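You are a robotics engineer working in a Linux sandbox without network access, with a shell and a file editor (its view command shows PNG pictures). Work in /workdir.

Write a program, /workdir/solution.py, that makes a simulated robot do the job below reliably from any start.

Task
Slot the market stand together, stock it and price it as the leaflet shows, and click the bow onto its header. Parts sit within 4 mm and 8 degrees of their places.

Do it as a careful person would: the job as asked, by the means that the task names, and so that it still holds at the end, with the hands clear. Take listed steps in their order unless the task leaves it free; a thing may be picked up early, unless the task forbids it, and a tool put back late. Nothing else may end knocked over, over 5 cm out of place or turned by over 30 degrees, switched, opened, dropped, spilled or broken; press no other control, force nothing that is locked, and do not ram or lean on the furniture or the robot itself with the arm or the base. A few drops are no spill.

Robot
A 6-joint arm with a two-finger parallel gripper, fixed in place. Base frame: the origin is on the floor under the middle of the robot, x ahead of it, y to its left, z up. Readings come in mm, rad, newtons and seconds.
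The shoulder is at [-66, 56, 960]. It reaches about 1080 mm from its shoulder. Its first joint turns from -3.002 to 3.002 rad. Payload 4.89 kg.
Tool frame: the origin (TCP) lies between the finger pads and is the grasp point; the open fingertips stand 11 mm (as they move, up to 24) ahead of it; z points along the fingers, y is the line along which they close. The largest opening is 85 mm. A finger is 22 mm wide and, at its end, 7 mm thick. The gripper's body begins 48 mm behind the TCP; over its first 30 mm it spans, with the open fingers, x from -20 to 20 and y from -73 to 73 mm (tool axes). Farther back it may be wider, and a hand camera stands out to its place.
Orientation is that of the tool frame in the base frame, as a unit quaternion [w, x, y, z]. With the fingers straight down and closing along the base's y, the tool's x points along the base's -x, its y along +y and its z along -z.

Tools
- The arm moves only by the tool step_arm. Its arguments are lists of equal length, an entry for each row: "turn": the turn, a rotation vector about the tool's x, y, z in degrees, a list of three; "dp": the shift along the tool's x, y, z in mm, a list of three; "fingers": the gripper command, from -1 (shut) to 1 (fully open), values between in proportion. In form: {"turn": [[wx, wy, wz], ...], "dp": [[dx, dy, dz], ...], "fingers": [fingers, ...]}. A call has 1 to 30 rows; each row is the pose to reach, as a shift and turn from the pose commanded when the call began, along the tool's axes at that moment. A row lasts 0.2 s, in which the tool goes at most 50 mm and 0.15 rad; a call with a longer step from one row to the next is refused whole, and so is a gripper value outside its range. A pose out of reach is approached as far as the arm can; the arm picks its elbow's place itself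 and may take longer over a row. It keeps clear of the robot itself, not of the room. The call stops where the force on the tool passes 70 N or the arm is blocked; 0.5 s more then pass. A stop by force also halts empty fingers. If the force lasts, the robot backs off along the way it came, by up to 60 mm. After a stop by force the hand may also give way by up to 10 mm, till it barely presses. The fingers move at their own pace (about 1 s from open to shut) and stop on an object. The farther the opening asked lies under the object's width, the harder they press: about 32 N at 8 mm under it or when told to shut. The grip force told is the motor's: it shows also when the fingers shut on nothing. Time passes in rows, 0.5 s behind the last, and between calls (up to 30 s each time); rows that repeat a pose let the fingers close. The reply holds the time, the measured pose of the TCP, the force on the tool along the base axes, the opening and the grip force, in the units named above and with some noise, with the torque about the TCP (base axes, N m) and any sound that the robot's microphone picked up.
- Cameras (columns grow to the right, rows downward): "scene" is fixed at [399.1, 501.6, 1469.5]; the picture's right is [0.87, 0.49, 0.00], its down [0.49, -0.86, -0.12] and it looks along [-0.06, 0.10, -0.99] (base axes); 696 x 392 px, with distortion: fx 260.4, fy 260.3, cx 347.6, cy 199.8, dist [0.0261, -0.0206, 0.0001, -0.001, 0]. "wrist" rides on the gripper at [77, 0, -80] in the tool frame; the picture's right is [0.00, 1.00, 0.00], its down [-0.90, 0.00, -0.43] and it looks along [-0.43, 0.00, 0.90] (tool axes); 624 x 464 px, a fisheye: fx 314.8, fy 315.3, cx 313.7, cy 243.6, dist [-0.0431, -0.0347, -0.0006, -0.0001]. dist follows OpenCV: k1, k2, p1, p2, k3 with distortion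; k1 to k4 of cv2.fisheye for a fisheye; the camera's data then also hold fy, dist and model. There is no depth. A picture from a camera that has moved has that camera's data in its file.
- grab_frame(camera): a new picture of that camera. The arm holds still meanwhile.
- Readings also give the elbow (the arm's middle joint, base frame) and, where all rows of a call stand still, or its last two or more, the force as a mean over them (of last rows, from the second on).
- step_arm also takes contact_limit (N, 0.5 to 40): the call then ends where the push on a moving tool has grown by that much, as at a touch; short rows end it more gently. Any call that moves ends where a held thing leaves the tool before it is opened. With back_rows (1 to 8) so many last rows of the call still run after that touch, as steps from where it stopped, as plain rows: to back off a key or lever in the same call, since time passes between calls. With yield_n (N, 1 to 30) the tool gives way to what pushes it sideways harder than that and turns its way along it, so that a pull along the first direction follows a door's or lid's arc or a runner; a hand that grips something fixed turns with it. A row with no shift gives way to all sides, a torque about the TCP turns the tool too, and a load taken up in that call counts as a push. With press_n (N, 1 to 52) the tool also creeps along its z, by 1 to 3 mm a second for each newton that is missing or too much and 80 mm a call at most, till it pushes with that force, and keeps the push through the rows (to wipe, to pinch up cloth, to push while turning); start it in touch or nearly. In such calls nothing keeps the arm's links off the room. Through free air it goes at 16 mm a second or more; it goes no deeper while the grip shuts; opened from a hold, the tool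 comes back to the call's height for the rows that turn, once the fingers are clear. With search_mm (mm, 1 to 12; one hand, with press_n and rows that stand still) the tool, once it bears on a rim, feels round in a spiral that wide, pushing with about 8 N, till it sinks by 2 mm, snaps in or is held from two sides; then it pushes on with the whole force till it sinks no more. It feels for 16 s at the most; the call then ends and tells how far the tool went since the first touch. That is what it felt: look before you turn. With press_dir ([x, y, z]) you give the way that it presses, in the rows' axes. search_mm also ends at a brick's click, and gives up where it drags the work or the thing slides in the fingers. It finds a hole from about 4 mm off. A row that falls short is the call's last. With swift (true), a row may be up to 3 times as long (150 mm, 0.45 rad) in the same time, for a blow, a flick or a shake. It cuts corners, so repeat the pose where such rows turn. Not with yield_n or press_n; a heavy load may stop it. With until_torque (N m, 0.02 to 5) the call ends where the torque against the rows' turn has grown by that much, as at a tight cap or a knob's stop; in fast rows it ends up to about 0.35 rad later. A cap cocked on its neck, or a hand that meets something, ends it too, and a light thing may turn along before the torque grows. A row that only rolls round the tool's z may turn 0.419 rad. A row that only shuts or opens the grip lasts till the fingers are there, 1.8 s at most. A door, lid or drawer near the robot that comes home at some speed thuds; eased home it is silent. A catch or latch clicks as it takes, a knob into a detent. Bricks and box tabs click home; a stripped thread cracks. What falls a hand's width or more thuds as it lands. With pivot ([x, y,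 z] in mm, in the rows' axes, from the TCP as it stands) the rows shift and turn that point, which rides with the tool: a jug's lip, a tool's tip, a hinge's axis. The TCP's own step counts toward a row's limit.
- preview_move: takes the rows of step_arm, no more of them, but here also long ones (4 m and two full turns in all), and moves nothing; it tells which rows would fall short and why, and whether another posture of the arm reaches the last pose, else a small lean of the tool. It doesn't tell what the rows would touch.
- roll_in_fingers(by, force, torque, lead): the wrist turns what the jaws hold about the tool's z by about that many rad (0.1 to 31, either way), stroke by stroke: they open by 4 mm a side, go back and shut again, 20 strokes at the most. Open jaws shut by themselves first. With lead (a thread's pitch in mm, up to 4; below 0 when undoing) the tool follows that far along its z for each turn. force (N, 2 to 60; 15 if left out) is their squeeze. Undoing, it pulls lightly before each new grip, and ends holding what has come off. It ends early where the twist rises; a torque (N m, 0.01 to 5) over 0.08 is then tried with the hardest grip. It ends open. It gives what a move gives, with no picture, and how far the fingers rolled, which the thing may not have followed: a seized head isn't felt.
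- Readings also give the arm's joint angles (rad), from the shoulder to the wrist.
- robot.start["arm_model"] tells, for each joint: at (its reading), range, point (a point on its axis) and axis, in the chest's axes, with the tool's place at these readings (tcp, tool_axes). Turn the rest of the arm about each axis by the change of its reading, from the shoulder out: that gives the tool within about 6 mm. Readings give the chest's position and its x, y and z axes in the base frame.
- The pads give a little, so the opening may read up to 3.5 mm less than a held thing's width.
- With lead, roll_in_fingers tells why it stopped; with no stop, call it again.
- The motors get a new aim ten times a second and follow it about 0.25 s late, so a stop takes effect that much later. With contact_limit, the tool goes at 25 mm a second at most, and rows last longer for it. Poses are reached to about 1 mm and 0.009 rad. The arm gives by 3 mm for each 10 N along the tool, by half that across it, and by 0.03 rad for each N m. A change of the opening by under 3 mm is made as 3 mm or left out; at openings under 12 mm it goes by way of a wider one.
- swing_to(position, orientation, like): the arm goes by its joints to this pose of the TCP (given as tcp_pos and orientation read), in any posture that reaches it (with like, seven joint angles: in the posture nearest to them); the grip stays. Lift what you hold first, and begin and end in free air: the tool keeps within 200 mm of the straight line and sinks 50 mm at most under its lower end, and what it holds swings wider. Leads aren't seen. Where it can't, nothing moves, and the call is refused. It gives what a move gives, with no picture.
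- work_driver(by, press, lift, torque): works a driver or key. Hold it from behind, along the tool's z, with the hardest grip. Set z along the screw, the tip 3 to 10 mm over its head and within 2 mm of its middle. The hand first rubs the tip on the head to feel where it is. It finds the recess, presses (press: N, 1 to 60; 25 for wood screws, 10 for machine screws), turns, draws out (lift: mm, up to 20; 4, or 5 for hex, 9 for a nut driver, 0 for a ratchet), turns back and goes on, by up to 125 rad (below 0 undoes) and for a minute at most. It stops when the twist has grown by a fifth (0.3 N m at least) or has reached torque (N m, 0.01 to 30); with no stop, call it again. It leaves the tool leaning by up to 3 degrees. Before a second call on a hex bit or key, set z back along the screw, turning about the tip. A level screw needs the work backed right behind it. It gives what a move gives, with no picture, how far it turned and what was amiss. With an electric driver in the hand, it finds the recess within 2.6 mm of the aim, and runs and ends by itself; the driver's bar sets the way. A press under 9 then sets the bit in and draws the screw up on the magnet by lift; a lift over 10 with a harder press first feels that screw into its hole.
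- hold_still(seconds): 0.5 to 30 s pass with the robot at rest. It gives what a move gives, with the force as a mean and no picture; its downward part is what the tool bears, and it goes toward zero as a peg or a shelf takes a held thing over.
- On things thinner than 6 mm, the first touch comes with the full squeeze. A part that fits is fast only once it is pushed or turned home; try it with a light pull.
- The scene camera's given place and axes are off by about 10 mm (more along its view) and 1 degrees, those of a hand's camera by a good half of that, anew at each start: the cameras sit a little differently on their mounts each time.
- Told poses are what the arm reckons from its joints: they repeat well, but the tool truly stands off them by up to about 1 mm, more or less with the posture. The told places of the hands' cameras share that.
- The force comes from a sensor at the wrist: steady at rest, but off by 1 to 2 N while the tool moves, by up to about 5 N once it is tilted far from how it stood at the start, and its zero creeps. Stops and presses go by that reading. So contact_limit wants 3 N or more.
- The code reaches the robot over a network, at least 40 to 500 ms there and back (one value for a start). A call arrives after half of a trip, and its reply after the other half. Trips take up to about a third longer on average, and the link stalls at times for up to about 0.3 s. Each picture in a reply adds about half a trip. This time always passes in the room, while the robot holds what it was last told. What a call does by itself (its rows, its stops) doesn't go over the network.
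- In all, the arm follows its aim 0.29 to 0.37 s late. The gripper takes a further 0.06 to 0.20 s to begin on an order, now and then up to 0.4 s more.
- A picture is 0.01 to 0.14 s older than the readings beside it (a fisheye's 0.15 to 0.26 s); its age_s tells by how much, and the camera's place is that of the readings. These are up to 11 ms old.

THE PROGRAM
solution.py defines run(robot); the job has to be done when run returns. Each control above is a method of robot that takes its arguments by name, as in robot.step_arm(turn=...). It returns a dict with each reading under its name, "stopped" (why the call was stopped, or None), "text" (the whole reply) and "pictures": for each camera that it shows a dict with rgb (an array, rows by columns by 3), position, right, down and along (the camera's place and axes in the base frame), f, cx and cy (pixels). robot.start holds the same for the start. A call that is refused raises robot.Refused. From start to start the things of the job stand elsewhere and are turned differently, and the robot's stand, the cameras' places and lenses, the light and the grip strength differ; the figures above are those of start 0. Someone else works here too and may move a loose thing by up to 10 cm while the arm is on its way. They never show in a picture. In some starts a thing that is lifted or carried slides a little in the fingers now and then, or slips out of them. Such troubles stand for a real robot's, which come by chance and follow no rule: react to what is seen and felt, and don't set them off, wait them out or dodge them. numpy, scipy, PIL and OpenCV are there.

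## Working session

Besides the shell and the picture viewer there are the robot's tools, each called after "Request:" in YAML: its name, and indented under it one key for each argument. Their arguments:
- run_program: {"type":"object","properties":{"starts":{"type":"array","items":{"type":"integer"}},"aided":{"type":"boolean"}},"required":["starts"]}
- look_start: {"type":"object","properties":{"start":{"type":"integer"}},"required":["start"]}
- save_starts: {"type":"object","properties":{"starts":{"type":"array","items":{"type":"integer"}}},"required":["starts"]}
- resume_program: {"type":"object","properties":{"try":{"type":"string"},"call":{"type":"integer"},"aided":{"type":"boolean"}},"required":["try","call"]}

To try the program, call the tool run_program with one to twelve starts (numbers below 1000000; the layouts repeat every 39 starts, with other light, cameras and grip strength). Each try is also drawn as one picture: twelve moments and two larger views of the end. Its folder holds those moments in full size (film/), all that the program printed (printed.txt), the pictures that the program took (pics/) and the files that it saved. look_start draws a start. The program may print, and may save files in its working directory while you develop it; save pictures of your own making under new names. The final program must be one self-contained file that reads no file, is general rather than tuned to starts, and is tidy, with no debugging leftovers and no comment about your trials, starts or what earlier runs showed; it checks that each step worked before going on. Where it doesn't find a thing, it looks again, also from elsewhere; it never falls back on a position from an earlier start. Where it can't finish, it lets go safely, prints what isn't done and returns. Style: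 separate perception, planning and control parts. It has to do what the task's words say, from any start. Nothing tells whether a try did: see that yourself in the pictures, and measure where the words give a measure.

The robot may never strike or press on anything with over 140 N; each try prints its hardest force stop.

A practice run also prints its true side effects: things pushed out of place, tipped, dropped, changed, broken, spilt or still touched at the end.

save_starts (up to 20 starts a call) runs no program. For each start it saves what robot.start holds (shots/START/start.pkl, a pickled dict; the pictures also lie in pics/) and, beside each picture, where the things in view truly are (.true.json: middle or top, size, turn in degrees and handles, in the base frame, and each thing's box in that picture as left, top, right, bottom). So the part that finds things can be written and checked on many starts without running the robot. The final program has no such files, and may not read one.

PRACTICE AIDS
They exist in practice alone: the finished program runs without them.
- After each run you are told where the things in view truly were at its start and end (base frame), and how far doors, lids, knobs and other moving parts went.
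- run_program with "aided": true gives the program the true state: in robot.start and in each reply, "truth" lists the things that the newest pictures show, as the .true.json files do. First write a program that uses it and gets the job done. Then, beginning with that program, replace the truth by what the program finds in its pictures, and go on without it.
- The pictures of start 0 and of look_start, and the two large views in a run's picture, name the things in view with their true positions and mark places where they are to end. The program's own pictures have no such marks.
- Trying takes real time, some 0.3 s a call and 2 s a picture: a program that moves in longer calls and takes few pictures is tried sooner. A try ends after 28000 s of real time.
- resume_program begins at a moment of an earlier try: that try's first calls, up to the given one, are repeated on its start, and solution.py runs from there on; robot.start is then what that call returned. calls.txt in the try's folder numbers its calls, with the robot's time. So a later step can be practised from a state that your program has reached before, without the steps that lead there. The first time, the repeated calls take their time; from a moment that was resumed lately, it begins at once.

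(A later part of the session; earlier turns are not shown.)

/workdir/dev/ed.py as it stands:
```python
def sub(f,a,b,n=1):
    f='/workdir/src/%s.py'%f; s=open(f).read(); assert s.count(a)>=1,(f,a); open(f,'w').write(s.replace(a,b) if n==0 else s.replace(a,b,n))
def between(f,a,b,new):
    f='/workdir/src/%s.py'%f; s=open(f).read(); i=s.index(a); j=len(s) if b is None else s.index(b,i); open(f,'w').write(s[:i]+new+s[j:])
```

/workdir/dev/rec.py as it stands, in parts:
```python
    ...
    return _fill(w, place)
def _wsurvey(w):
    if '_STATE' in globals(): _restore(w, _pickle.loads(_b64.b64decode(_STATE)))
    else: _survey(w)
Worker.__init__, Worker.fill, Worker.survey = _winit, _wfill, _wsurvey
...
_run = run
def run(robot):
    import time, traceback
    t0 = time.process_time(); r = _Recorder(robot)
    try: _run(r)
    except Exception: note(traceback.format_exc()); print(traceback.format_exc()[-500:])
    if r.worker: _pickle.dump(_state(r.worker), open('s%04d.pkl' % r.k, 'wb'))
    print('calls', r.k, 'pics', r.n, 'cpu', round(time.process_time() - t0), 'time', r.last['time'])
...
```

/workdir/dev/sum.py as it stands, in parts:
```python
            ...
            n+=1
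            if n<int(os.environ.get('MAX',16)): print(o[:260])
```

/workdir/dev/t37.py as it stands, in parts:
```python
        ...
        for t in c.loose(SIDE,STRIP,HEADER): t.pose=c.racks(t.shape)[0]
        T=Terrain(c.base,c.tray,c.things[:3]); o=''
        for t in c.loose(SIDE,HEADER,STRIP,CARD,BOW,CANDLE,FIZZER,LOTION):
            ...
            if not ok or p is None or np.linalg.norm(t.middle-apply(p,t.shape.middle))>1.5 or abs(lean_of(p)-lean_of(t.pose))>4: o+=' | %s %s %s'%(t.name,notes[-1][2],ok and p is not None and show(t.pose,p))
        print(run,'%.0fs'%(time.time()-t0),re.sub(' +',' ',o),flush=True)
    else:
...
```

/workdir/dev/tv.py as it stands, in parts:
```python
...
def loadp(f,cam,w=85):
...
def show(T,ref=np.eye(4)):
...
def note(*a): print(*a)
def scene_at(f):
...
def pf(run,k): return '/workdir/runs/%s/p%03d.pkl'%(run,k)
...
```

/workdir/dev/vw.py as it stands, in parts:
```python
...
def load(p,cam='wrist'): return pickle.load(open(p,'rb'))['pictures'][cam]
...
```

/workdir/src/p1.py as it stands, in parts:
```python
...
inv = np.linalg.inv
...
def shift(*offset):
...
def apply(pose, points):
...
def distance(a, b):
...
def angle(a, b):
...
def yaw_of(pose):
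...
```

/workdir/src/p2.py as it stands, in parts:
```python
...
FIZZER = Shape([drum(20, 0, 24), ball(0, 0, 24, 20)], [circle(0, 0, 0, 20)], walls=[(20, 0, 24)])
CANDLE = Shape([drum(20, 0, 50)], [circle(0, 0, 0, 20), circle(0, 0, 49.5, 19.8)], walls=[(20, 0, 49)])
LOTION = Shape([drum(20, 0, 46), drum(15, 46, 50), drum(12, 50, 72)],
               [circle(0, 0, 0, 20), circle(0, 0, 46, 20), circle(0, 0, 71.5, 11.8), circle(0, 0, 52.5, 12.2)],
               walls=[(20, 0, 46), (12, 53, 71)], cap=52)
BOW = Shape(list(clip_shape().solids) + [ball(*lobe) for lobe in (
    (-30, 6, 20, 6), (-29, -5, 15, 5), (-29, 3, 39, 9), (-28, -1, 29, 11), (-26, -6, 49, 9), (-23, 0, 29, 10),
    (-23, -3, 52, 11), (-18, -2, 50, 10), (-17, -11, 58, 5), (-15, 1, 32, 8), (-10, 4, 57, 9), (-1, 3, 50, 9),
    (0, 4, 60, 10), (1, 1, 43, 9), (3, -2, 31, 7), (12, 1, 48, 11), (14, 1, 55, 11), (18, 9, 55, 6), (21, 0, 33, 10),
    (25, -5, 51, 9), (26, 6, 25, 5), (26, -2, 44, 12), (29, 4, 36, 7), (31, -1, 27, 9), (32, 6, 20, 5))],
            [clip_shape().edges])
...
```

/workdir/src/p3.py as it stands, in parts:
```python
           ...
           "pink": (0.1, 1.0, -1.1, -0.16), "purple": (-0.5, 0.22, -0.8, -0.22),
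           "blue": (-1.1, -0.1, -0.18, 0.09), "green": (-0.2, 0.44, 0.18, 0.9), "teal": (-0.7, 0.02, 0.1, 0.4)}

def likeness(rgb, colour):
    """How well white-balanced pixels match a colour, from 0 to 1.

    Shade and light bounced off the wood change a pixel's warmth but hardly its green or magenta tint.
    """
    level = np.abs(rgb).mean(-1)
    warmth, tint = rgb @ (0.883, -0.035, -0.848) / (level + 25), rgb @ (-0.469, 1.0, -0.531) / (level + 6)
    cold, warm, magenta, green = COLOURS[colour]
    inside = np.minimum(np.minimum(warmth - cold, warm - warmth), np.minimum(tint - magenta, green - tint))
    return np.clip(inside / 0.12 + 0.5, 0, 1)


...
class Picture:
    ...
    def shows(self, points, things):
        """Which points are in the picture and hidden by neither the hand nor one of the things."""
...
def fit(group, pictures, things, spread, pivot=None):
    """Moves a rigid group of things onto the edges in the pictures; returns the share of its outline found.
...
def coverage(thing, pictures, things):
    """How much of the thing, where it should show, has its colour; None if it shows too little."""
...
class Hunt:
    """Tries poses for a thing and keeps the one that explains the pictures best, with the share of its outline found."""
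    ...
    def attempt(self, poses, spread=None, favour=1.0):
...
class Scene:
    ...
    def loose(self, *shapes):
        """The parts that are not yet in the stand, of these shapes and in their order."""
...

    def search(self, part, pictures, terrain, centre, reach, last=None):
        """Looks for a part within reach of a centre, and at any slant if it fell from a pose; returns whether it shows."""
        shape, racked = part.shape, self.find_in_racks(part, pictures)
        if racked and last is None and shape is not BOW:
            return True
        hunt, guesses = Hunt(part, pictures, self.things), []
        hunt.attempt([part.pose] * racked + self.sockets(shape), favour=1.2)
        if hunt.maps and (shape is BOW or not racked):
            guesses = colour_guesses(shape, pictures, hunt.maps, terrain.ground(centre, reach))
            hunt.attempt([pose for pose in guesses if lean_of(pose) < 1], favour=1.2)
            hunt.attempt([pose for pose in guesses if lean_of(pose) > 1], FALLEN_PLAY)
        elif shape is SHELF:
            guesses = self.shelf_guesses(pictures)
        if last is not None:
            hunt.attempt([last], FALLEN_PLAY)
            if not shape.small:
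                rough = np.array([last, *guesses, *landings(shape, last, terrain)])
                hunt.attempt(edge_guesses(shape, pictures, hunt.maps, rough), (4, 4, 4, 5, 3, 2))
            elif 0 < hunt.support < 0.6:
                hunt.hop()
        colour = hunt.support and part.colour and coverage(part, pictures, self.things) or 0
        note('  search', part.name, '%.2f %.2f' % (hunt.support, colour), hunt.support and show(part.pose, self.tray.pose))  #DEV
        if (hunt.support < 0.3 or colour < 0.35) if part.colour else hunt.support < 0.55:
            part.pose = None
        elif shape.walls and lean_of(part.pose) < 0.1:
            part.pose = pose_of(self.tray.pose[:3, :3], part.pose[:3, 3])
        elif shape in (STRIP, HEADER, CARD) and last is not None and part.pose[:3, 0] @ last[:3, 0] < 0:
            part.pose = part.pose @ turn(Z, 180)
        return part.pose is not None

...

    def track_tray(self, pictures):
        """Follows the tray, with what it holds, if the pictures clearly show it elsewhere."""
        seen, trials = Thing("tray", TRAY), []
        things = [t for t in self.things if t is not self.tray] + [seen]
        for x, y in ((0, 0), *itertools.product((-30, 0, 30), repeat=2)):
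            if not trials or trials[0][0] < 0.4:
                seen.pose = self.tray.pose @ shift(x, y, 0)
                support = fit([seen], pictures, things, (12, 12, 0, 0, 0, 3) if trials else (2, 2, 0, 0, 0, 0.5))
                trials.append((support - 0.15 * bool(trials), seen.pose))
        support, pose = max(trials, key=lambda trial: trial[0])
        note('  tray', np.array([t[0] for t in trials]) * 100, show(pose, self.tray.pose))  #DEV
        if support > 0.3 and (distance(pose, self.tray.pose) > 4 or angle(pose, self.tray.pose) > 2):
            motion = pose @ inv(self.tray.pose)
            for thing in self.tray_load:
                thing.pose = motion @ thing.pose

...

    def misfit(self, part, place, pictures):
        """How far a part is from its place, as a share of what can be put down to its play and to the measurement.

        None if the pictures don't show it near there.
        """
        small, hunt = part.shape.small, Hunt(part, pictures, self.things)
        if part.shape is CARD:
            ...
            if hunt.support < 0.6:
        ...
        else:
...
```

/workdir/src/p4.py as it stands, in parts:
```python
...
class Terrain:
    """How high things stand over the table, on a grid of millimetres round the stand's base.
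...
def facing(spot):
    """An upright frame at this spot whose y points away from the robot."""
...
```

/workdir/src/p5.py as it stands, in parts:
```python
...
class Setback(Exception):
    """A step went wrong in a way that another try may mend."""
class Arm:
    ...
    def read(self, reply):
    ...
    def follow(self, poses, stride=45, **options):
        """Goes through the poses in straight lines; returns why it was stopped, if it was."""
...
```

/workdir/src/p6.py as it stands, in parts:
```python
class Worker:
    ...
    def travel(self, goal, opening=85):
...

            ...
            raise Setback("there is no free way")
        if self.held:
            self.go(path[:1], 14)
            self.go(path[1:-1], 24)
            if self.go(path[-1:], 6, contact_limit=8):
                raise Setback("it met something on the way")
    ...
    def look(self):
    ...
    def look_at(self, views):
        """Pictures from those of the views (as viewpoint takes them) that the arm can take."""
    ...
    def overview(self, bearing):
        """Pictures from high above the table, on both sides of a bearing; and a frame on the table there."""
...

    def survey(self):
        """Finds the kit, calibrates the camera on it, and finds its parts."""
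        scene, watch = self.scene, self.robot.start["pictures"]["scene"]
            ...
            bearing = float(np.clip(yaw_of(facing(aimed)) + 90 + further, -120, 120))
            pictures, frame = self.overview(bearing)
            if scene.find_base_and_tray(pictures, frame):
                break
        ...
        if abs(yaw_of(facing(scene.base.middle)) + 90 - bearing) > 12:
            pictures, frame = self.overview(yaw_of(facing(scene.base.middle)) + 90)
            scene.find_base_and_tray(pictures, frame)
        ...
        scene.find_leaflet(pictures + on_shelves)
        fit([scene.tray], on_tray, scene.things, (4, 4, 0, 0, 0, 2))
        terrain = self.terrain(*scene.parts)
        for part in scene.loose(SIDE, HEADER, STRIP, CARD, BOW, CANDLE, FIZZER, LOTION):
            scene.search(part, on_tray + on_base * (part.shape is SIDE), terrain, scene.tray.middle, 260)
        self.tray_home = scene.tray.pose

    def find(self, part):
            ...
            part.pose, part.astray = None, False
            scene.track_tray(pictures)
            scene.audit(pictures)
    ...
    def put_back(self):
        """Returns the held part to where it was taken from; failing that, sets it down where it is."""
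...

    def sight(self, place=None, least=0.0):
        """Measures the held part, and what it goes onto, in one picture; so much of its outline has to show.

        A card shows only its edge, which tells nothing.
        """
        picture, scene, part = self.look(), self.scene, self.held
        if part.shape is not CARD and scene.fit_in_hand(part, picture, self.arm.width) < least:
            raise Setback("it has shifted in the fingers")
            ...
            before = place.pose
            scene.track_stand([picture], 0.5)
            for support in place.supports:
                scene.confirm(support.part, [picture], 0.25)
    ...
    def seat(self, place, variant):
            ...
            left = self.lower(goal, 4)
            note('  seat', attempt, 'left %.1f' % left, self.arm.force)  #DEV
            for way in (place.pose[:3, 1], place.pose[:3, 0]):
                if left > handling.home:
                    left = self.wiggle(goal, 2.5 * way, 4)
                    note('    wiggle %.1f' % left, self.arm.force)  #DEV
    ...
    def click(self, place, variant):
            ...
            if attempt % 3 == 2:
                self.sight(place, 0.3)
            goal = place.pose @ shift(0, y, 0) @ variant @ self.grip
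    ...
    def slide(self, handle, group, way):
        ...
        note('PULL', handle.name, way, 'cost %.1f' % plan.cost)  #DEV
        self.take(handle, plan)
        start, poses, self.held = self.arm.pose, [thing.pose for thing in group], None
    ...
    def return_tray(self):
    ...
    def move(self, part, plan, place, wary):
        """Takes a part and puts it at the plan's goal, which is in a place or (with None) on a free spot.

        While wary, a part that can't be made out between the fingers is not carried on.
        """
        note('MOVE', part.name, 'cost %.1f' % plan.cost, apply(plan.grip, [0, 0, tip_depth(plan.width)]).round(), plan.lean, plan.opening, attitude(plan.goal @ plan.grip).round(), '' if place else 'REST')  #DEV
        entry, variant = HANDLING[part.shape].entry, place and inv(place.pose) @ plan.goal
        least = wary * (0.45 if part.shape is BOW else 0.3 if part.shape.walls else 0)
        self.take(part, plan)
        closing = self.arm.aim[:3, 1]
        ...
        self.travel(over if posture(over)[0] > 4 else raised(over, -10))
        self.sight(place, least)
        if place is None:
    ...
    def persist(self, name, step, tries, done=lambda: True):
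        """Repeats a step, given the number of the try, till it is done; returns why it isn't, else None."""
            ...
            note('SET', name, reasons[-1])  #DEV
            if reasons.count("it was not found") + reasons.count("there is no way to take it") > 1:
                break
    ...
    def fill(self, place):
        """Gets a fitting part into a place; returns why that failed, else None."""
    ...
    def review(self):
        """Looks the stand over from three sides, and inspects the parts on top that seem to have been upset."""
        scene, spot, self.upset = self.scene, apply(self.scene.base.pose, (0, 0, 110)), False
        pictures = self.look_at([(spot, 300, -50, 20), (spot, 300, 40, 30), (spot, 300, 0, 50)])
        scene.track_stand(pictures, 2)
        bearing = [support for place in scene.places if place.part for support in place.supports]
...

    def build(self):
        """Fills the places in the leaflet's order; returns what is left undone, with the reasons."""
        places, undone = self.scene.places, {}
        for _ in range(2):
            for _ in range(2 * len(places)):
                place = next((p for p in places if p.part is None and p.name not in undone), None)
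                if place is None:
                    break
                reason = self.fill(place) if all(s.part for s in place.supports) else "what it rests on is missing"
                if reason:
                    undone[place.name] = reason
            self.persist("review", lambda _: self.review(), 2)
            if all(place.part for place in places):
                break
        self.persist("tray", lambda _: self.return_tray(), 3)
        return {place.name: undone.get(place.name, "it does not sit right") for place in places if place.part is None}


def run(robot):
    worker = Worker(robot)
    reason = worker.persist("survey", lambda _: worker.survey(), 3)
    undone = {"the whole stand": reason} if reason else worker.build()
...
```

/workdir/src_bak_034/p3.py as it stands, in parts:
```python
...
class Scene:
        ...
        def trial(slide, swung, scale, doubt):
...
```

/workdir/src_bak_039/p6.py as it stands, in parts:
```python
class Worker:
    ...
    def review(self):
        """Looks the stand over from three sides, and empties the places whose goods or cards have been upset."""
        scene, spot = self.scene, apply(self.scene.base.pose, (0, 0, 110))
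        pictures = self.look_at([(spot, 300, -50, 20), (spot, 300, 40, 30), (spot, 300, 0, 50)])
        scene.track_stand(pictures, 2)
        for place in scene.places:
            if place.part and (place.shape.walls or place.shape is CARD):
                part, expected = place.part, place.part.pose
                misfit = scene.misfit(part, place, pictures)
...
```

```bash
cd /workdir && python - <<'E'
exec(open('/workdir/dev/ed.py').read())
sub('p3','''    Shade and light bounced off the wood change a pixel's warmth but hardly its green or magenta tint.
    """
    level = np.abs(rgb).mean(-1)
    warmth, tint = rgb @ (0.883, -0.035, -0.848) / (level + 25), rgb @ (-0.469, 1.0, -0.531) / (level + 6)
''','''    Shade and light bounced off the wood change a pixel's warmth but hardly its green or magenta tint.
    Where the red is near its limit, a pixel is warmer than it reads.
    """
    level = np.abs(rgb).mean(-1)
    warmth = np.maximum(rgb @ (0.883, -0.035, -0.848) / (level + 25), (rgb[..., 0] - 165) / 250)
    tint = rgb @ (-0.469, 1.0, -0.531) / (level + 6)
''')
sub('p3','"blue": (-1.1, -0.1, -0.18, 0.09)','"blue": (-1.1, -0.14, -0.18, 0.09)')
between('p3','    def track_tray(self, pictures):','    def misfit(','''    def follow(self, group, pictures, reach):
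        """Follows the tray or the base, with what it holds, if it has clearly moved; returns whether it shows."""
        starts, trials = [thing.pose for thing in group], []

        def carry(pose):
            for thing, start in zip(group, starts):
                thing.pose = pose @ inv(starts[0]) @ start

        for x, y in ((0, 0), *itertools.product(range(-reach, reach + 1, 30), repeat=2)):
            if not trials or trials[0][0] < 0.42:
                carry(starts[0] @ shift(x, y, 0))
                spread = (12, 12, 0, 0, 0, 3) if trials else (2, 2, 0, 0, 0, 0.5)
                trials.append((fit(group[:1], pictures, self.things, spread) - 0.08 * bool(trials), group[0].pose))
        support, pose = max(trials, key=lambda trial: trial[0])
        note('  follow', group[0].name, '%.2f %.2f' % (trials[0][0], support), show(pose, starts[0]))  #DEV
        carry(pose if support > 0.35 and (distance(pose, starts[0]) > 4 or angle(pose, starts[0]) > 2) else starts[0])
        return support > 0.35

    def track_stand(self, pictures, scale=1.0):
        """Refines the stand's pose; returns the share of its outline found."""
        return fit(self.stand, pictures, self.things, scale * np.array((1.5, 1.5, 0, 0, 0, 0.4)))

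''')
sub('p6','scene.track_tray(pictures)','scene.follow(scene.tray_load, pictures, 30)')
sub('p3','''        colour = hunt.support and part.colour and coverage(part, pictures, self.things) or 0
        note('  search\'''','''        if hunt.support and self.mistaken(hunt):
            return self.search(part, pictures, terrain, centre, reach, last)
        colour = hunt.support and part.colour and coverage(part, pictures, self.things) or 0
        note('  search\'''')
sub('p3','''    def search(self, part, pictures, terrain, centre, reach, last=None):''','''    def mistaken(self, hunt):
        """Whether what was found fits a missing good of the same colour better; if so, that is taken to be there."""
        part = hunt.thing
        for twin in self.loose(FIZZER, CANDLE, LOTION) if part.shape.walls else ():
            if twin is not part and twin.colour == part.colour and twin.pose is None:
                rival = Hunt(twin, hunt.pictures, hunt.others)
                rival.attempt([part.pose])
                note('  twin', part.name, '%.2f' % hunt.support, twin.name, '%.2f' % rival.support)  #DEV
                if rival.support > max(hunt.support, 0.4):
                    return True
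                twin.pose = None
        return False

    def search(self, part, pictures, terrain, centre, reach, last=None):''')
E
cat > dev/t43.py <<'E'
# support of the stand in the sight and review pictures
exec(open('/workdir/dev/tv.py').read())
import re,collections
notes=[]; note=lambda *a:notes.append(a)
R=collections.defaultdict(list)
for run in sys.argv[1:]:
    L=open('runs/%s/log.txt'%run).read().split('\n'); rev=0
    for l in L:
        if l.startswith('   pic'):
            k=int(l.split()[1]); rev-=1
            if rev==0:
                c=scene_at(pf(run,k)); P=[loadp(pf(run,j),c.camera) for j in range(k-2,k+1)]; c.follow(c.stand,P,0); R['review'].append(float(notes[-1][2].split()[0]))
        if l.startswith('final'): rev=3
        if l.startswith('MOVE'): name=l.split(' cost')[0].split()[-1]; first=True
        if l.startswith('  place moved') and first:
            first=False; c=scene_at(pf(run,k)); P=[loadp(pf(run,k),c.camera)]; R[name].append(c.track_stand(P,.5))
            m=shift(17,-12,0)
            for t in c.stand: t.pose=m@t.pose
            R[name+' off'].append(c.track_stand(P,.5))
for k,v in R.items(): print(k,len(v),np.percentile(v,[0,10,50,90,100]))
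E
python dev/t42.py | cut -c1-700; python dev/t43.py $(cd runs; ls -d 040_* 044_* | grep -v "5126\|4126" | head -16)
```

```text
name strip 0.77/0.44 | pink fizzer 1.00/0.89 | blue fizzer 1.00/0.90 | yellow fizzer 0.98/0.71 | green candle 0.88/0.79 | orange candle 0.84/0.56 | purple candle 0.88/0.74 | blue lotion 0.62/0.49 | pink lotion 0.72/0.54 | green lotion 0.66/0.48 | yellow card 0.75/0.22 | green card 0.91/0.69 | blue card 0.91/0.52 | header 0.82/0.68 | bow 0.98/0.70 | cloth {'yellow': 0.0, 'orange': 0.0, 'pink': 0.01, 'purple': 0.0, 'blue': 0.0, 'green': 0.0, 'teal': 0.0}
tray {'yellow': 0.02, 'orange': 0.02, 'pink': 0.05, 'purple': 0.02, 'blue': 0.05, 'green': 0.03, 'teal': 0.0}
side 32 [0.62 0.64 0.76 0.86 0.89]
side off 32 [0.05 0.09 0.13 0.2  0.21]
strip 18 [0.43 0.59 0.66 0.75 0.78]
strip off 18 [0.1  0.1  0.18 0.25 0.32]
shelf 50 [0.2  0.59 0.69 0.78 0.82]
shelf off 50 [0.05 0.1  0.18 0.36 0.44]
fizzer 48 [0.55 0.61 0.68 0.73 0.75]
fizzer off 48 [0.14 0.16 0.19 0.35 0.43]
candle 48 [0.54 0.55 0.64 0.68 0.72]
candle off 48 [0.1  0.11 0.16 0.27 0.33]
lotion 48 [0.52 0.53 0.61 0.66 0.69]
lotion off 48 [0.1  0.12 0.14 0.2  0.24]
card 53 [0.42 0.47 0.54 0.68 0.74]
card off 53 [0.09 0.1  0.14 0.19 0.24]
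header 18 [0.45 0.49 0.53 0.57 0.6 ]
header off 18 [0.14 0.14 0.18 0.2  0.21]
bow 19 [0.53 0.56 0.62 0.67 0.7 ]
bow off 19 [0.12 0.14 0.17 0.23 0.37]
review 27 [0.54 0.6  0.65 0.71 0.82]
```

```bash
cd /workdir && python - <<'E'
exec(open('/workdir/dev/ed.py').read())
sub('p6','''    def survey(self):
        """Finds the kit, calibrates the camera on it, and finds its parts."""''','''    def survey(self, aside):
        """Finds the kit, calibrates the camera on it, and finds its parts; the first views are turned so far aside."""''')
sub('p6','''            pictures, frame = self.overview(bearing)
''','''            pictures, frame = self.overview(bearing + aside)
''')
sub('p6','''self.overview(yaw_of(facing(scene.base.middle)) + 90)''','''self.overview(yaw_of(facing(scene.base.middle)) + 90 + aside)''')
sub('p6','''        fit([scene.tray], on_tray, scene.things, (4, 4, 0, 0, 0, 2))
''','''        if not scene.follow(scene.tray_load, on_tray, 90):
            raise Setback("the tray was not found")
        fit([scene.tray], on_tray, scene.things, (4, 4, 0, 0, 0, 2))
''')
sub('p6','''        self.tray_home = scene.tray.pose
''','''        for part in scene.parts:
            part.astray = part.pose is None
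        self.tray_home = scene.tray.pose
''')
sub('p6','lambda _: worker.survey(), 3)','lambda attempt: worker.survey(-10 * attempt), 3)')
sub('p6','''            scene.track_stand([picture], 0.5)
            for support''','''            if scene.track_stand([picture], 0.5) < 0.28 * wary:
                raise Setback("the stand is not where it was seen")
            for support''')
sub('p6','''    def sight(self, place=None, least=0.0):
        """Measures the held part, and what it goes onto, in one picture; so much of its outline has to show.

        A card shows only its edge, which tells nothing.
        """
        picture, scene, part = self.look(), self.scene, self.held
''','''    def sight(self, place=None, wary=False):
        """Measures the held part, and what it goes onto, in one picture; while wary, both have to show clearly.

        A card shows only its edge, which tells nothing.
        """
        picture, scene, part = self.look(), self.scene, self.held
        least = wary * (0.4 if part.shape is BOW else 0.3 if part.shape.walls else 0)
''')
sub('p6','self.sight(place, 0.3)','self.sight(place, True)')
sub('p6','''        """Takes a part and puts it at the plan's goal, which is in a place or (with None) on a free spot.

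        While wary, a part that can't be made out between the fingers is not carried on.
        """
''','''        """Takes a part and puts it at the plan's goal, which is in a place or (with None) on a free spot."""
''')
sub('p6','''        least = wary * (0.45 if part.shape is BOW else 0.3 if part.shape.walls else 0)
        self.take''','''        self.take''')
sub('p6','self.sight(place, least)','self.sight(place, wary)')
sub('p6','''            note('  seat', attempt, 'left %.1f' % left, self.arm.force)  #DEV
            for way in''','''            note('  seat', attempt, 'left %.1f' % left, self.arm.force)  #DEV
            if left < -3.5:
                raise Setback("there is nothing under it")
            for way in''')
sub('p6','''                if self.held:
                    self.put_back()
            note(''','''                if self.held:
                    self.upset = True
                    self.put_back()
            note(''')
sub('p6','''            if reasons.count("it was not found") + reasons.count("there is no way to take it") > 1:''','''            if sum(reason.endswith(("not found", "no way to take it")) for reason in reasons) > 1:''')
sub('p6','''        scene, spot, self.upset = self.scene, apply(self.scene.base.pose, (0, 0, 110)), False
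        pictures = self.look_at([(spot, 300, -50, 20), (spot, 300, 40, 30), (spot, 300, 0, 50)])
''','''        scene, spot = self.scene, apply(self.scene.base.pose, (0, 0, 110))
        pictures = self.look_at([(spot, 300, -50, 20), (spot, 300, 40, 30), (spot, 300, 0, 50)])
        self.upset = not scene.follow(scene.stand, pictures, 120)
        if self.upset:
            raise Setback("the stand was not found")
''')
sub('p6','''            scene.follow(scene.tray_load, pictures, 30)
''','''            tray = scene.tray.pose
            scene.follow(scene.tray_load, pictures, 30)
            self.upset |= distance(tray, scene.tray.pose) > 4
''')
between('p6','    def build(self):','def run(robot)','''    def build(self):
        """Fills the places in the leaflet's order, unless too many fail; returns what is left undone, with the reasons."""
        places, undone = self.scene.places, {}
        for _ in range(3):
            for _ in range(2 * len(places)):
                place = next((p for p in places if p.part is None and p.name not in undone), None)
                if place is None or len(undone) > 2:
                    break
                reason = self.fill(place) if all(s.part for s in place.supports) else "what it rests on is missing"
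                if reason:
                    undone[place.name] = reason
            self.persist("review", lambda _: self.review(), 2)
            if undone or all(place.part for place in places):
                break
        self.persist("tray", lambda _: self.return_tray(), 3)
        return {place.name: undone.get(place.name, "the work was broken off") for place in places if place.part is None}


''')
E
sed -i 's/^def _wsurvey(w):/def _wsurvey(w, *a):/; s/    else: _survey(w)/    else: _survey(w, *a)/' dev/rec.py
python - <<'E'
s=open('/workdir/dev/t37.py').read()
s=s.replace("        T=Terrain(c.base,c.tray,c.things[:3]); o=''","        o='%s %s %s'%(c.follow(c.tray_load,P[:3],90),notes[-1][2],re.sub(r'\\.\\d+','',notes[-1][3])); fit([c.tray],P[:3],c.things,(4,4,0,0,0,2)); T=Terrain(c.base,c.tray,c.things[:3]); k0=len(notes)")
s=s.replace("        print(run,'%.0fs'%(time.time()-t0)","        o+=' twins '+' '.join('%s/%s'%(x[2],x[4]) for x in notes[k0:] if x[0]=='  twin')\n        print(run,'%.0fs'%(time.time()-t0)")
open('/workdir/dev/t37.py','w').write(s)
E
(python dev/t37.py survey 044_start5126 044_start5349 $(cd runs; ls -d 040_* | head -8) > /tmp/a.txt 2>&1 &  python dev/t37.py survey $(cd runs; ls -d 038_* | head -10) > /tmp/b.txt 2>&1; wait); cat /tmp/a.txt /tmp/b.txt | cut -c1-420
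```

```text
044_start5126 14s True 0.29 0.41 [49 1 0. ] [0. 0. 0] | left side 0.73 [ 2.22 0.3 -0.21] [0.01 2.36 1.28] | right side 0.74 False | header 0.63 [46.16 -0.05 0. ] [-0.08 -0. 0.14] | name strip 0.53 [49.28 -0.19 -0. ] [-0.15 -0. -0.1 ] | yellow card 0.45 [-10.51 1.63 0.1 ] [ 1.87 0. -0. ] | green card 0.58 [ 61.92 -6.26 -103.54] [ 84.2 -27.48 27.92] | blue card 0.71 [-11.57 -0.42 -0.02] [-0.43 -0.01 0.29] | bow 0.55 0.
044_start5349 7s True 0.53 0.53 [ 0 0 -0. ] [ 0. 0. -0] | pink fizzer 0.65 0.98 [ -0.21 -131.77 0. ] [ 0. 0. -0.01] | blue lotion 0.66 0.57 False | pink lotion 0.71 0.71 False twins 0.64/0.34 0.65/0.34 0.62/0.31
040_start3917 7s True 0.53 0.53 [ 0 -0 0. ] [0. 0. 0.] twins 0.64/0.35 0.61/0.35 0.62/0.31
040_start3957 6s True 0.50 0.50 [ 0 -0 -0. ] [0. 0. 0.] twins 0.63/0.36 0.59/0.32 0.61/0.28
040_start3999 6s True 0.57 0.57 [ 0 -0 0. ] [0. 0. 0.] twins 0.64/0.38 0.58/0.35 0.68/0.37
040_start4040 7s True 0.50 0.50 [ 0 -0. 0. ] [ 0. 0. -0] twins 0.61/0.32 0.56/0.30 0.58/0.30
040_start4080 6s True 0.59 0.59 [ 0 -0 0. ] [ 0. 0. -0] twins 0.63/0.37 0.59/0.31 0.65/0.36
040_start4126 7s True 0.50 0.50 [-0 -0 -0. ] [0. 0. 0] twins 0.59/0.31 0.63/0.26 0.59/0.27
040_start4166 6s True 0.49 0.49 [0 0 0. ] [ 0. 0. -0] twins 0.56/0.29 0.55/0.30 0.57/0.31
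040_start4206 6s True 0.54 0.54 [-0 -0. -0. ] [0. 0. 0.] | bow 0.52 0.97 [-0.65 -5.4 1.77] [-12.31 -0.21 -1.95] twins 0.62/0.32 0.58/0.29 0.64/0.31
038_start2340 8s True 0.48 0.48 [ 0 -0. -0. ] [ 0. 0. -0] | bow 0.46 0.97 [-0.44 -3.4 0.63] [-6.1 0.96 0.17] twins 0.58/0.32 0.61/0.28 0.60/0.32
038_start2380 7s True 0.57 0.57 [-0 -0 -0. ] [0. 0. 0.] | bow 0.43 0.92 [ 0.71 -3.79 -3.97] [-7.87 -1.92 3.39] twins 0.66/0.33 0.69/0.31 0.67/0.33
038_start2422 6s True 0.60 0.60 [0 0 0. ] [ 0. 0. -0] | bow 0.55 0.98 [1.33 2.2 0.07] [ -6.06 -14.93 177.53] twins 0.58/0.32 0.74/0.38 0.58/0.32
038_start2462 7s True 0.58 0.58 [-0 -0 0. ] [0. 0. 0] | blue lotion 0.66 0.61 False twins 0.63/0.37 0.62/0.33 0.66/0.32
038_start2502 7s True 0.53 0.53 [ 0 -0. -0. ] [ 0. 0. -0] twins 0.66/0.34 0.65/0.33 0.61/0.31
038_start2542 7s True 0.46 0.46 [ 0 0 -0. ] [ 0. 0. -0] twins 0.58/0.32 0.56/0.32 0.46/0.31
038_start2582 7s True 0.56 0.56 [ 0 -0 -0. ] [0. 0. 0] | blue lotion 0.65 0.56 False twins 0.64/0.33 0.55/0.32 0.64/0.29
038_start2623 6s True 0.55 0.55 [ 0 -0 -0. ] [0. 0. 0.] twins 0.64/0.35 0.62/0.35 0.67/0.33
038_start2664 6s True 0.52 0.52 [-0 -0 0. ] [0. 0. 0.] twins 0.62/0.35 0.55/0.34 0.63/0.33
038_start2704 6s True 0.58 0.58 [ 0 -0 0. ] [ 0. 0. -0.] twins 0.65/0.36 0.59/0.35 0.58/0.29
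```

```bash
cd /workdir && MAX=9 python dev/sum.py 044_start5101 044_start5148 044_start5189 044_start5229 044_start5269 044_start5309 044_start5389 044_start5429 044_start5469 044_start5509 | cut -c1-170; grep -c STRAIGHTEN runs/044_*/log.txt | tr '\n' ' ' | sed 's/runs.044_start//g; s/.log.txt//g'
```

```text
== 044_start5101
bow c23.1 [0 -4 39] 0.0 85 [9 -18 64] REST g64.8
   call 147 227.2 [769.5, 268.3, 807.7] 64.1 stopped in row 3: the held thing left the tool; the com
   DROP bow [465.4 -128.5 31.1] [20.1 117.2 133.9]
   SET bow it slipped out of the fingers
bow c10.8 [0 -4 29] 0.0 85 [2 -4 64] REST g68.4
   call 188 293.4 [765.4, 264.7, 806.2] 64.1 stopped in row 1: the held thing left the tool; the com H0.02(0,0,-0)
   SET bow it has shifted in the fingers
   PULL tray [-17.6 -17.8 -0. ] cost 4.7
== 044_start5148
right side c0.0 [0 -3 64] 0 20.0 [0 -0 17] g5.9
   call 70 123.9 [652.4, 473.1, 889.5] 0.0 stopped in row 2: the held thing left the tool; the comma
   DROP right side [213.7 7.4 42. ] [0.4 -0. 2.7]
   SET left side it slipped out of the fingers
   PULL front shelf [-29.6 -26.9 -0. ] cost 0.4 g55.9
back shelf c0.3 [0 0 1] 0 70.0 [0 -0 -81] g55.9
   call 270 451.2 [283.8, 777.2, 891.4] 0.0 stopped in row 8: the held thing left the tool; the comm
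   DROP back shelf [-259.1 -26.9 110.8] [-0.1 0.1 2.7]
== 044_start5189
front shelf c0.2 [0 0 1] 0 70.0 [0 -0 -75] g56.0 H0.77(0,3,-0) |0.8 f0.8
middle shelf c0.2 [0 0 1] 0 70.0 [0 -0 -77] g56.0
   call 184 307.1 [88.0, 794.7, 865.7] 6.0 stopped in row 9: the held thing left the tool; the comma
   DROP middle shelf [-260.6 -40.5 84.1] [0.1 0.1 -4.9]
   SET middle shelf it slipped out of the fingers
blue fizzer c2.0 [2 0 17] 0 54.0 [14 6 -23] g39.6 H0.49(2,4,0) |1.8 f1.7
green lotion c0.1 [0 0 27] 0 54.0 [0 -0 -40] g40.0 H0.56(2,14,-2) |3.8 f3.8
header c1.1 [0 0 36] 0 15.0 [0 -0 -79] g6.0 H0.79(-0,6,-1) |25.6 w19.4 w15.2 |21.8 w21.7 w21.7 |22.6 w20.3 w19.1 |20.9 w20.9 w20.9 |8.4 w8.4 w8.2 f8.1
== 044_start5229
middle shelf c0.8 [0 0 1] 0 65.0 [0 -0 -90] g56.0
   call 153 232.6 [238.6, 637.5, 886.0] 24.1 stopped in row 10: the held thing left the tool; the co
   DROP middle shelf [-219.3 -57.4 105.3] [0.1 -0.2 -5.3]
   SET front shelf it slipped out of the fingers
middle shelf c0.4 [0 0 1] 0 70.0 [0 -0 -90] g56.0 H0.15(0,1,-0) |5.3 w1.7 f-6.3 M0.16 [0.2 0.5 1.6] [0.2 2.1 -0.7] M0.21 [2.5 -0.1 3.3] [0.4 2. -1.5]
   SET back shelf it does not sit right
green candle c0.3 [-1 2 24] 0 54.0 [14 6 -24]
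   SET green candle it is not where it was seen
== 044_start5269
back shelf c2.7 [-3 0 2] 6 67.0 [7 19 -69] g57.2 |11.1 w10.4 w10.5 |11.5 w11.2 w11.0 |10.0 w5.2 w5.2 f2.0 M0.85 [1.4 0.5 5.9] [0.1 2.5 -0.3] M0.84 [1.4 0.4 6. ] [0.2 2.8 
   SET back shelf it does not sit right
green candle c0.2 [-1 2 24] 0 54.0 [15 0 -2]
   SET astray purple candle 0.0
   SET green candle things have been moved
bow c1.3 [0 -5 31] 0.0 85 [33 -12 20] g65.6 H0.69(0,-0,2) H0.78(-0,-1,1) |8.3 w8.3 f8.1 f8.5 f7.4 f8.2 f6.0 f6.4 |12.8 H0.82(1,-0,3) |7.9 w7.6 f7.6 f7.9 f6.9 f7.2 f6.8 f6
== 044_start5309
right side c0.0 [0 -3 64] 0 20.0 [0 -0 25] g6.0 H0.75(1,13,0) |0.9 f0.8
header c1.3 [-3 0 37] 0 20.0 [5 19 -76] g6.0 H0.76(4,16,-0) |10.1 w10.0 w10.0 f9.8 |9.9 w9.8 w10.0 f9.8 |10.1 w9.8 w9.8 f9.8 |9.6 w10.0 w9.7 f9.6 |9.9 w9.9 w9.9 f9.8 |-2.
bow c0.2 [0 -2 29] 0 85 [10 -3 15] g65.2 H0.61(-0,0,-0) H0.65(1,0,0) snap |2.6 R:bluelotion M0.64 0.85 [-1.7 2.8 1. ] [2.1 1.2 0.1] R:pinklotion M0.00 0.8 [-0.3 0.4 0. ] 
== 044_start5389
bow c0.1 [0 0 29] 0 85 [0 -0 16] g65.6 H0.57(0,0,-0) H0.52(1,1,-0) |3.0 snap f1.4 M0.00 1.0 [0.3 0.4 -0. ] [-0. 0. 179.9] R:bluelotion M0.64 0.82 [-0.2 2.9 0.4] [2.2 1.4 
== 044_start5429
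   PULL middle shelf [-27.4 -29.1 -0. ] cost 0.4 g55.9
bow c0.1 [0 -1 29] 0 85 [5 -1 7] g66.8 H0.55(0,-0,-0) H0.69(1,1,-0) |3.2 snap f1.4 R:greencandle M0.70 0.86 [2.2 -1.6 0.7] [-0.5 -0.4 0.4] R:bluelotion M0.65 0.82 [-0.4 2
== 044_start5469
bow c0.1 [0 0 29] 0 85 [-0 0 20] g65.3 H0.64(0,0,-1) H0.62(1,0,-0) snap |1.6 R:pinkfizzer M0.72 0.96 [0.5 -1.4 2.2] [-0.5 0. 60.1] R:bluelotion M0.64 0.85 [-1.8 2. 0.7] [
== 044_start5509
   PULL middle shelf [-14.6 -13.7 -0. ] cost 0.4 g55.9
back shelf c3.2 [-3 0 2] 9 73.1 [3 20 -82] g57.6 H0.29(0,1,0) |12.2 w8.6 w6.4 f-5.0
green card c0.5 [0 0 33] 0 16.0 [0 -0 93] g1.9 |0.7 f0.7 M0.81 0.82 [0.2 -1.2 -0.1] [4.9 0. -0. ] M0.81 0.81 [0.2 -1.1 0.1] [5.3 -0.1 -0.1]
   SET green card it does not sit right
bow c5.5 [0 -9 38] 0.0 85 [0 -0 30] REST g63.6 H0.59(-2,-0,0) H0.67(-0,-0,-2)
   SET bow it does not sit right
bow c2.5 [0 -8 34] 0.0 85 [64 -9 8] g63.6 H0.80(-0,0,-0) H0.72(-0,-0,1) snap |-0.6 R:bluelotion M0.67 0.81 [-0.6 2.8 0.9] [2.5 1. -0.1] R:greenlotion M0.64 0.64 [0. 2.5 1
5101:0 5126:0 5148:1 5189:0 5229:0 5269:0 5309:1 5349:0 5389:0 5429:0 5469:0 5509:1 
```

```bash
cd /workdir && sed -i 's/print(o\[:260\])/print(o[:int(os.environ.get("W",260))])/' dev/sum.py; W=700 MAX=99 python dev/sum.py 044_start5269 | grep "^bow" | sed 's/ R:.*//'; W=500 MAX=99 python dev/sum.py 044_start5309 | grep "^header";  W=200 MAX=99 python dev/sum.py 044_start5101 | tail -n +9 | sed 's/ R:.*//'; W=200 MAX=99 python dev/sum.py 044_start5229 | tail -n +9 | sed 's/ R:.*//';  W=200 MAX=99 python dev/sum.py 044_start5148 | tail -n +9 | sed 's/ R:.*//'; cat > dev/ends.py <<'E'
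import sys,glob,cv2,numpy as np,os
# the last wrist picture (front view of the finished stand) of each run
import pickle
ims=[]; n=int(os.environ.get('C',6))
for r in sorted(sum([glob.glob('/workdir/runs/%s*'%a) for a in sys.argv[1:]],[])):
    L=open(r+'/log.txt').read().split('\n'); i=max(i for i,l in enumerate(L) if l.startswith('final')); k=[int(l.split()[1]) for l in L[i:] if l.startswith('   pic')][2]
    im=pickle.load(open(r+'/p%03d.pkl'%k,'rb'))['pictures']['wrist']['rgb'][::-1,::-1,::-1][70:440,150:474].copy()
    im=cv2.resize(im,None,fx=.8,fy=.8,interpolation=cv2.INTER_AREA); cv2.putText(im,r.split('start')[-1],(5,18),0,.6,(255,0,0),2); ims.append(im)
while len(ims)%n and len(ims)>n: ims.append(0*ims[0])
cv2.imwrite('/workdir/view/m.png',np.vstack([np.hstack(ims[i:i+n]) for i in range(0,len(ims),n)]))
E
python dev/ends.py 044
```

```text
bow c1.3 [0 -5 31] 0.0 85 [33 -12 20] g65.6 H0.69(0,-0,2) H0.78(-0,-1,1) |8.3 w8.3 f8.1 f8.5 f7.4 f8.2 f6.0 f6.4 |12.8 H0.82(1,-0,3) |7.9 w7.6 f7.6 f7.9 f6.9 f7.2 f6.8 f6.4 |7.2 w7.2 f6.5 f7.6 snap f-0.2
header c1.3 [-3 0 37] 0 20.0 [5 19 -76] g6.0 H0.76(4,16,-0) |10.1 w10.0 w10.0 f9.8 |9.9 w9.8 w10.0 f9.8 |10.1 w9.8 w9.8 f9.8 |9.6 w10.0 w9.7 f9.6 |9.9 w9.9 w9.9 f9.8 |-2.3 f-2.3
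   PULL tray [-17.6 -17.8 -0. ] cost 4.7
   SET reach things have been moved
bow c9.8 [0 -4 30] 0.0 85 [9 -18 64] REST g63.7 H0.63(-1,0,-2) H0.64(-0,-0,1)
   PULL tray [-17.6 -17.8 -0. ] cost 4.8 g11.9
   PULL middle shelf [-28.7 -27.9 -0. ] cost 0.4 g56.2
   PULL tray [-56.3 -56.9 -0. ] cost 0.3 g11.9
header c5.3 [-46 0 38] 3 25.2 [7 39 100] g6.1 H0.79(0,6,-0) |7.4 w7.4 w7.4 f7.4 |7.2 w7.1 w7.3 f7.5 |28.8 w14.7 w8.2 f6.8 M0.55 0.84 [-0. 2.7 8.3] [-0.7 0.3 -0.2] M0.70 0.84 [4.9 0. 11.4] [0.1 -0.6 -0
   SET header it does not sit right
header c4.1 [-6 0 39] 0 20.0 [6 45 97] g6.1 |16.7 w12.1 w7.6 f3.7 M0.71 0.88 [0.8 0.4 4.9] [-0.2 2.1 -1.1] M0.74 0.85 [1.4 -0.3 5.6] [0.1 2.2 -0.9]
   SET header it does not sit right
bow c5.2 [0 -9 37] 0.0 85 [-4 3 32] REST g65.5 H0.49(-0,-0,2) H0.63(-0,-0,-2)
   SET bow it does not sit right
bow c1.9 [0 -7 33] 0.0 85 [54 -8 8] g65.9 H0.80(0,-0,0) H0.68(0,-0,-0) |8.2 w1.2 snap f-0.0
   PULL tray [69.9 69.9 0. ] cost 0.3 g11.9
   SET green candle it is not where it was seen
green candle c0.0 [0 0 24] 0 54.0 [0 -0 16] g39.5
   call 495 738.2 [571.6, 348.4, 848.6] 3.9 stopped in row 16: the held thing left the tool; the com
   DROP green candle [218.1 -69. 41.6] [-0.1 -0. -3.5]
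   SET green candle it slipped out of the fingers
blue lotion c0.1 [0 0 27] 0 54.0 [0 -0 -35] g40.0
   call 642 933.1 [631.6, 450.4, 888.5] 3.6 stopped in row 6: the held thing left the tool; the comm
   DROP blue lotion [201.2 47.1 79.4] [-0.1 -0.4 -4.5]
   SET blue lotion it slipped out of the fingers
green card c0.3 [0 0 33] 0 16.0 [0 -0 83] g2.0 |0.9 f0.9 M0.70 0.82 [-0.2 -2.9 0.4] [-7.6 0. 0. ]
blue card c0.4 [0 0 33] 0 16.0 [0 -0 84] g2.0 |12.3 w12.2 w12.4 |12.4 w12.1 w12.1 |12.1 w12.1 w12.1 |12.1 w12.0 w11.8 |11.9 w12.0 w11.7 |11.8 w11.8 w11.8 |12.0 w11.9 w11.8 |11.8 w11.7 w11.8
   SET blue card it does not go into its place
bow c3.1 [0 -6 31] 0.0 85 [40 1 -1] g65.2 H0.69(-0,0,-1) H0.79(-1,0,-0) |12.7 |8.8 w2.1 snap f0.9
   DROP back shelf [-259.1 -26.9 110.8] [-0.1 0.1 2.7]
   SET middle shelf it slipped out of the fingers
pink lotion c0.2 [0 0 27] 0 54.0 [0 -0 70]
   SET pink lotion it is not where it was seen
green lotion c0.1 [0 0 27] 0 54.0 [0 -0 66] g40.0 |0.7 f0.7 M0.51 0.62 [-0.6 2.3 1. ] [1.5 -0.1 -0. ]
green card c0.5 [0 0 33] 0 16.0 [0 -0 93] g1.9 |0.4 f0.4 M0.78 0.88 [0. 0.4 0.1] [9.3 0. 0.1] M0.79 0.9 [0. 0.5 0.3] [9.6 0. -0.1]
   SET green card it does not sit right M0.80 0.87 [0.1 0.4 0.1] [9.4 0. -0.1] M0.75 0.89 [0.1 0.3 0.3] [9.5 0. -0.1]
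blue card c0.5 [0 0 33] 0 16.0 [0 -0 93] g1.9 |0.6 f0.6 M0.65 0.83 [-0. -0.6 0.1] [-9.2 -0. 0.2] M0.59 0.87 [0. -5.5 1.1] [-14.7 -0.1 -0.2]
   SET blue card it does not sit right
bow c1.6 [0 -5 31] 0.0 85 [35 -5 8] g65.1 H0.66(1,1,0) H0.73(0,0,-0) |12.7 |2.4 snap f0.6
```

View /workdir/view/m.png

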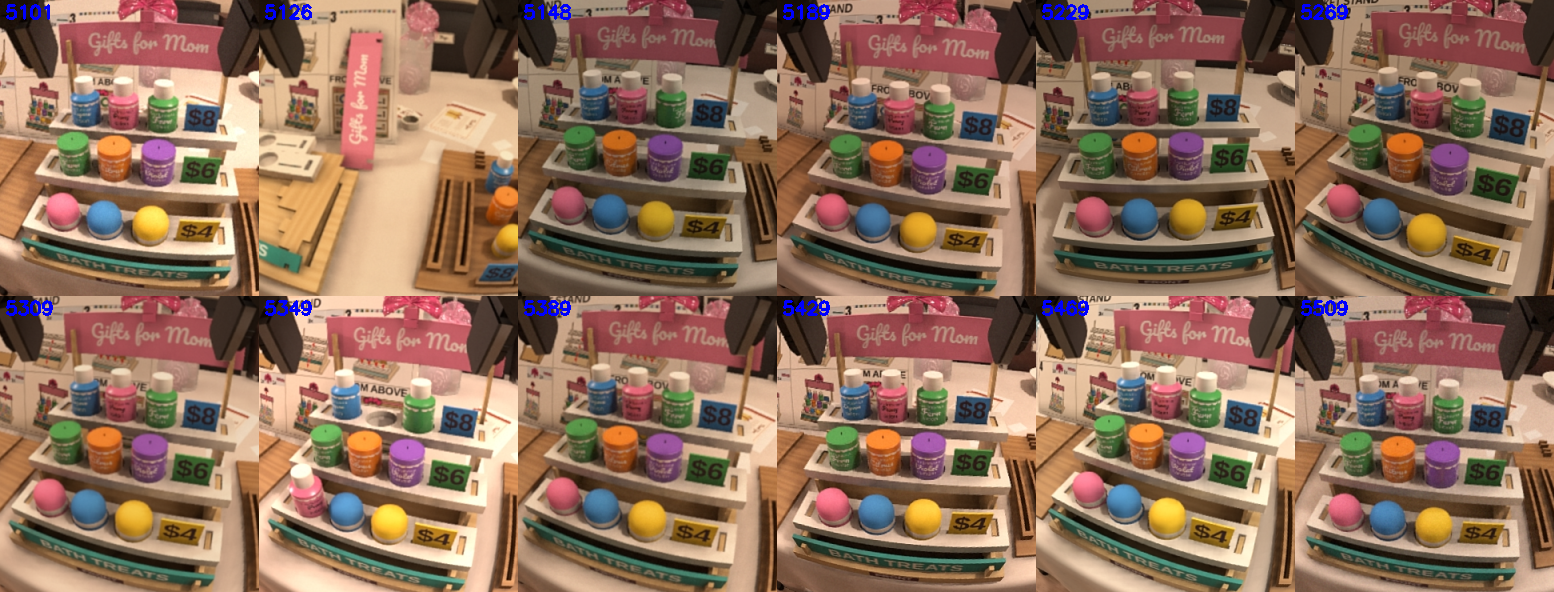

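```bash
cd /workdir && cat dev/mk.sh && wc -l src/*.py && dev/mk.sh && python -c "import ast;ast.parse(open('solution.py').read())" && ls runs | tail -5
```

```text
#!/bin/bash
# dev build: sources + optional experiment + recorder.  STATE=runs/X/sNNNN.pkl resumes, ONLY=regex limits places
cd /workdir; { cat src/p[1-9].py $@
[ -n "$STATE" ] && python - <<PY
import base64,pickle,re
d=pickle.load(open("$STATE",'rb')); d=d.get('state',d)
print("\n_STATE = %r\n_CALL0 = %d"%(base64.b64encode(pickle.dumps(d)).decode(), int("${CALL:-0}") or int(re.findall(r'(\d+)\.pkl',"$STATE")[0])))
PY
[ -n "$ONLY" ] && echo -e "\n_ONLY = '$ONLY'"
[ -n "$DROP" ] && echo -e "\n_DROP = '$DROP'\n_MAXDROP = ${MAXDROP:-99}"
cat dev/rec.py; } > solution.py; python -c "import ast;ast.parse(open('solution.py').read())"
    87 src/p1.py
   275 src/p2.py
   668 src/p3.py
   321 src/p4.py
    64 src/p5.py
   530 src/p6.py
  1945 total
044_start5349
044_start5389
044_start5429
044_start5469
044_start5509
```

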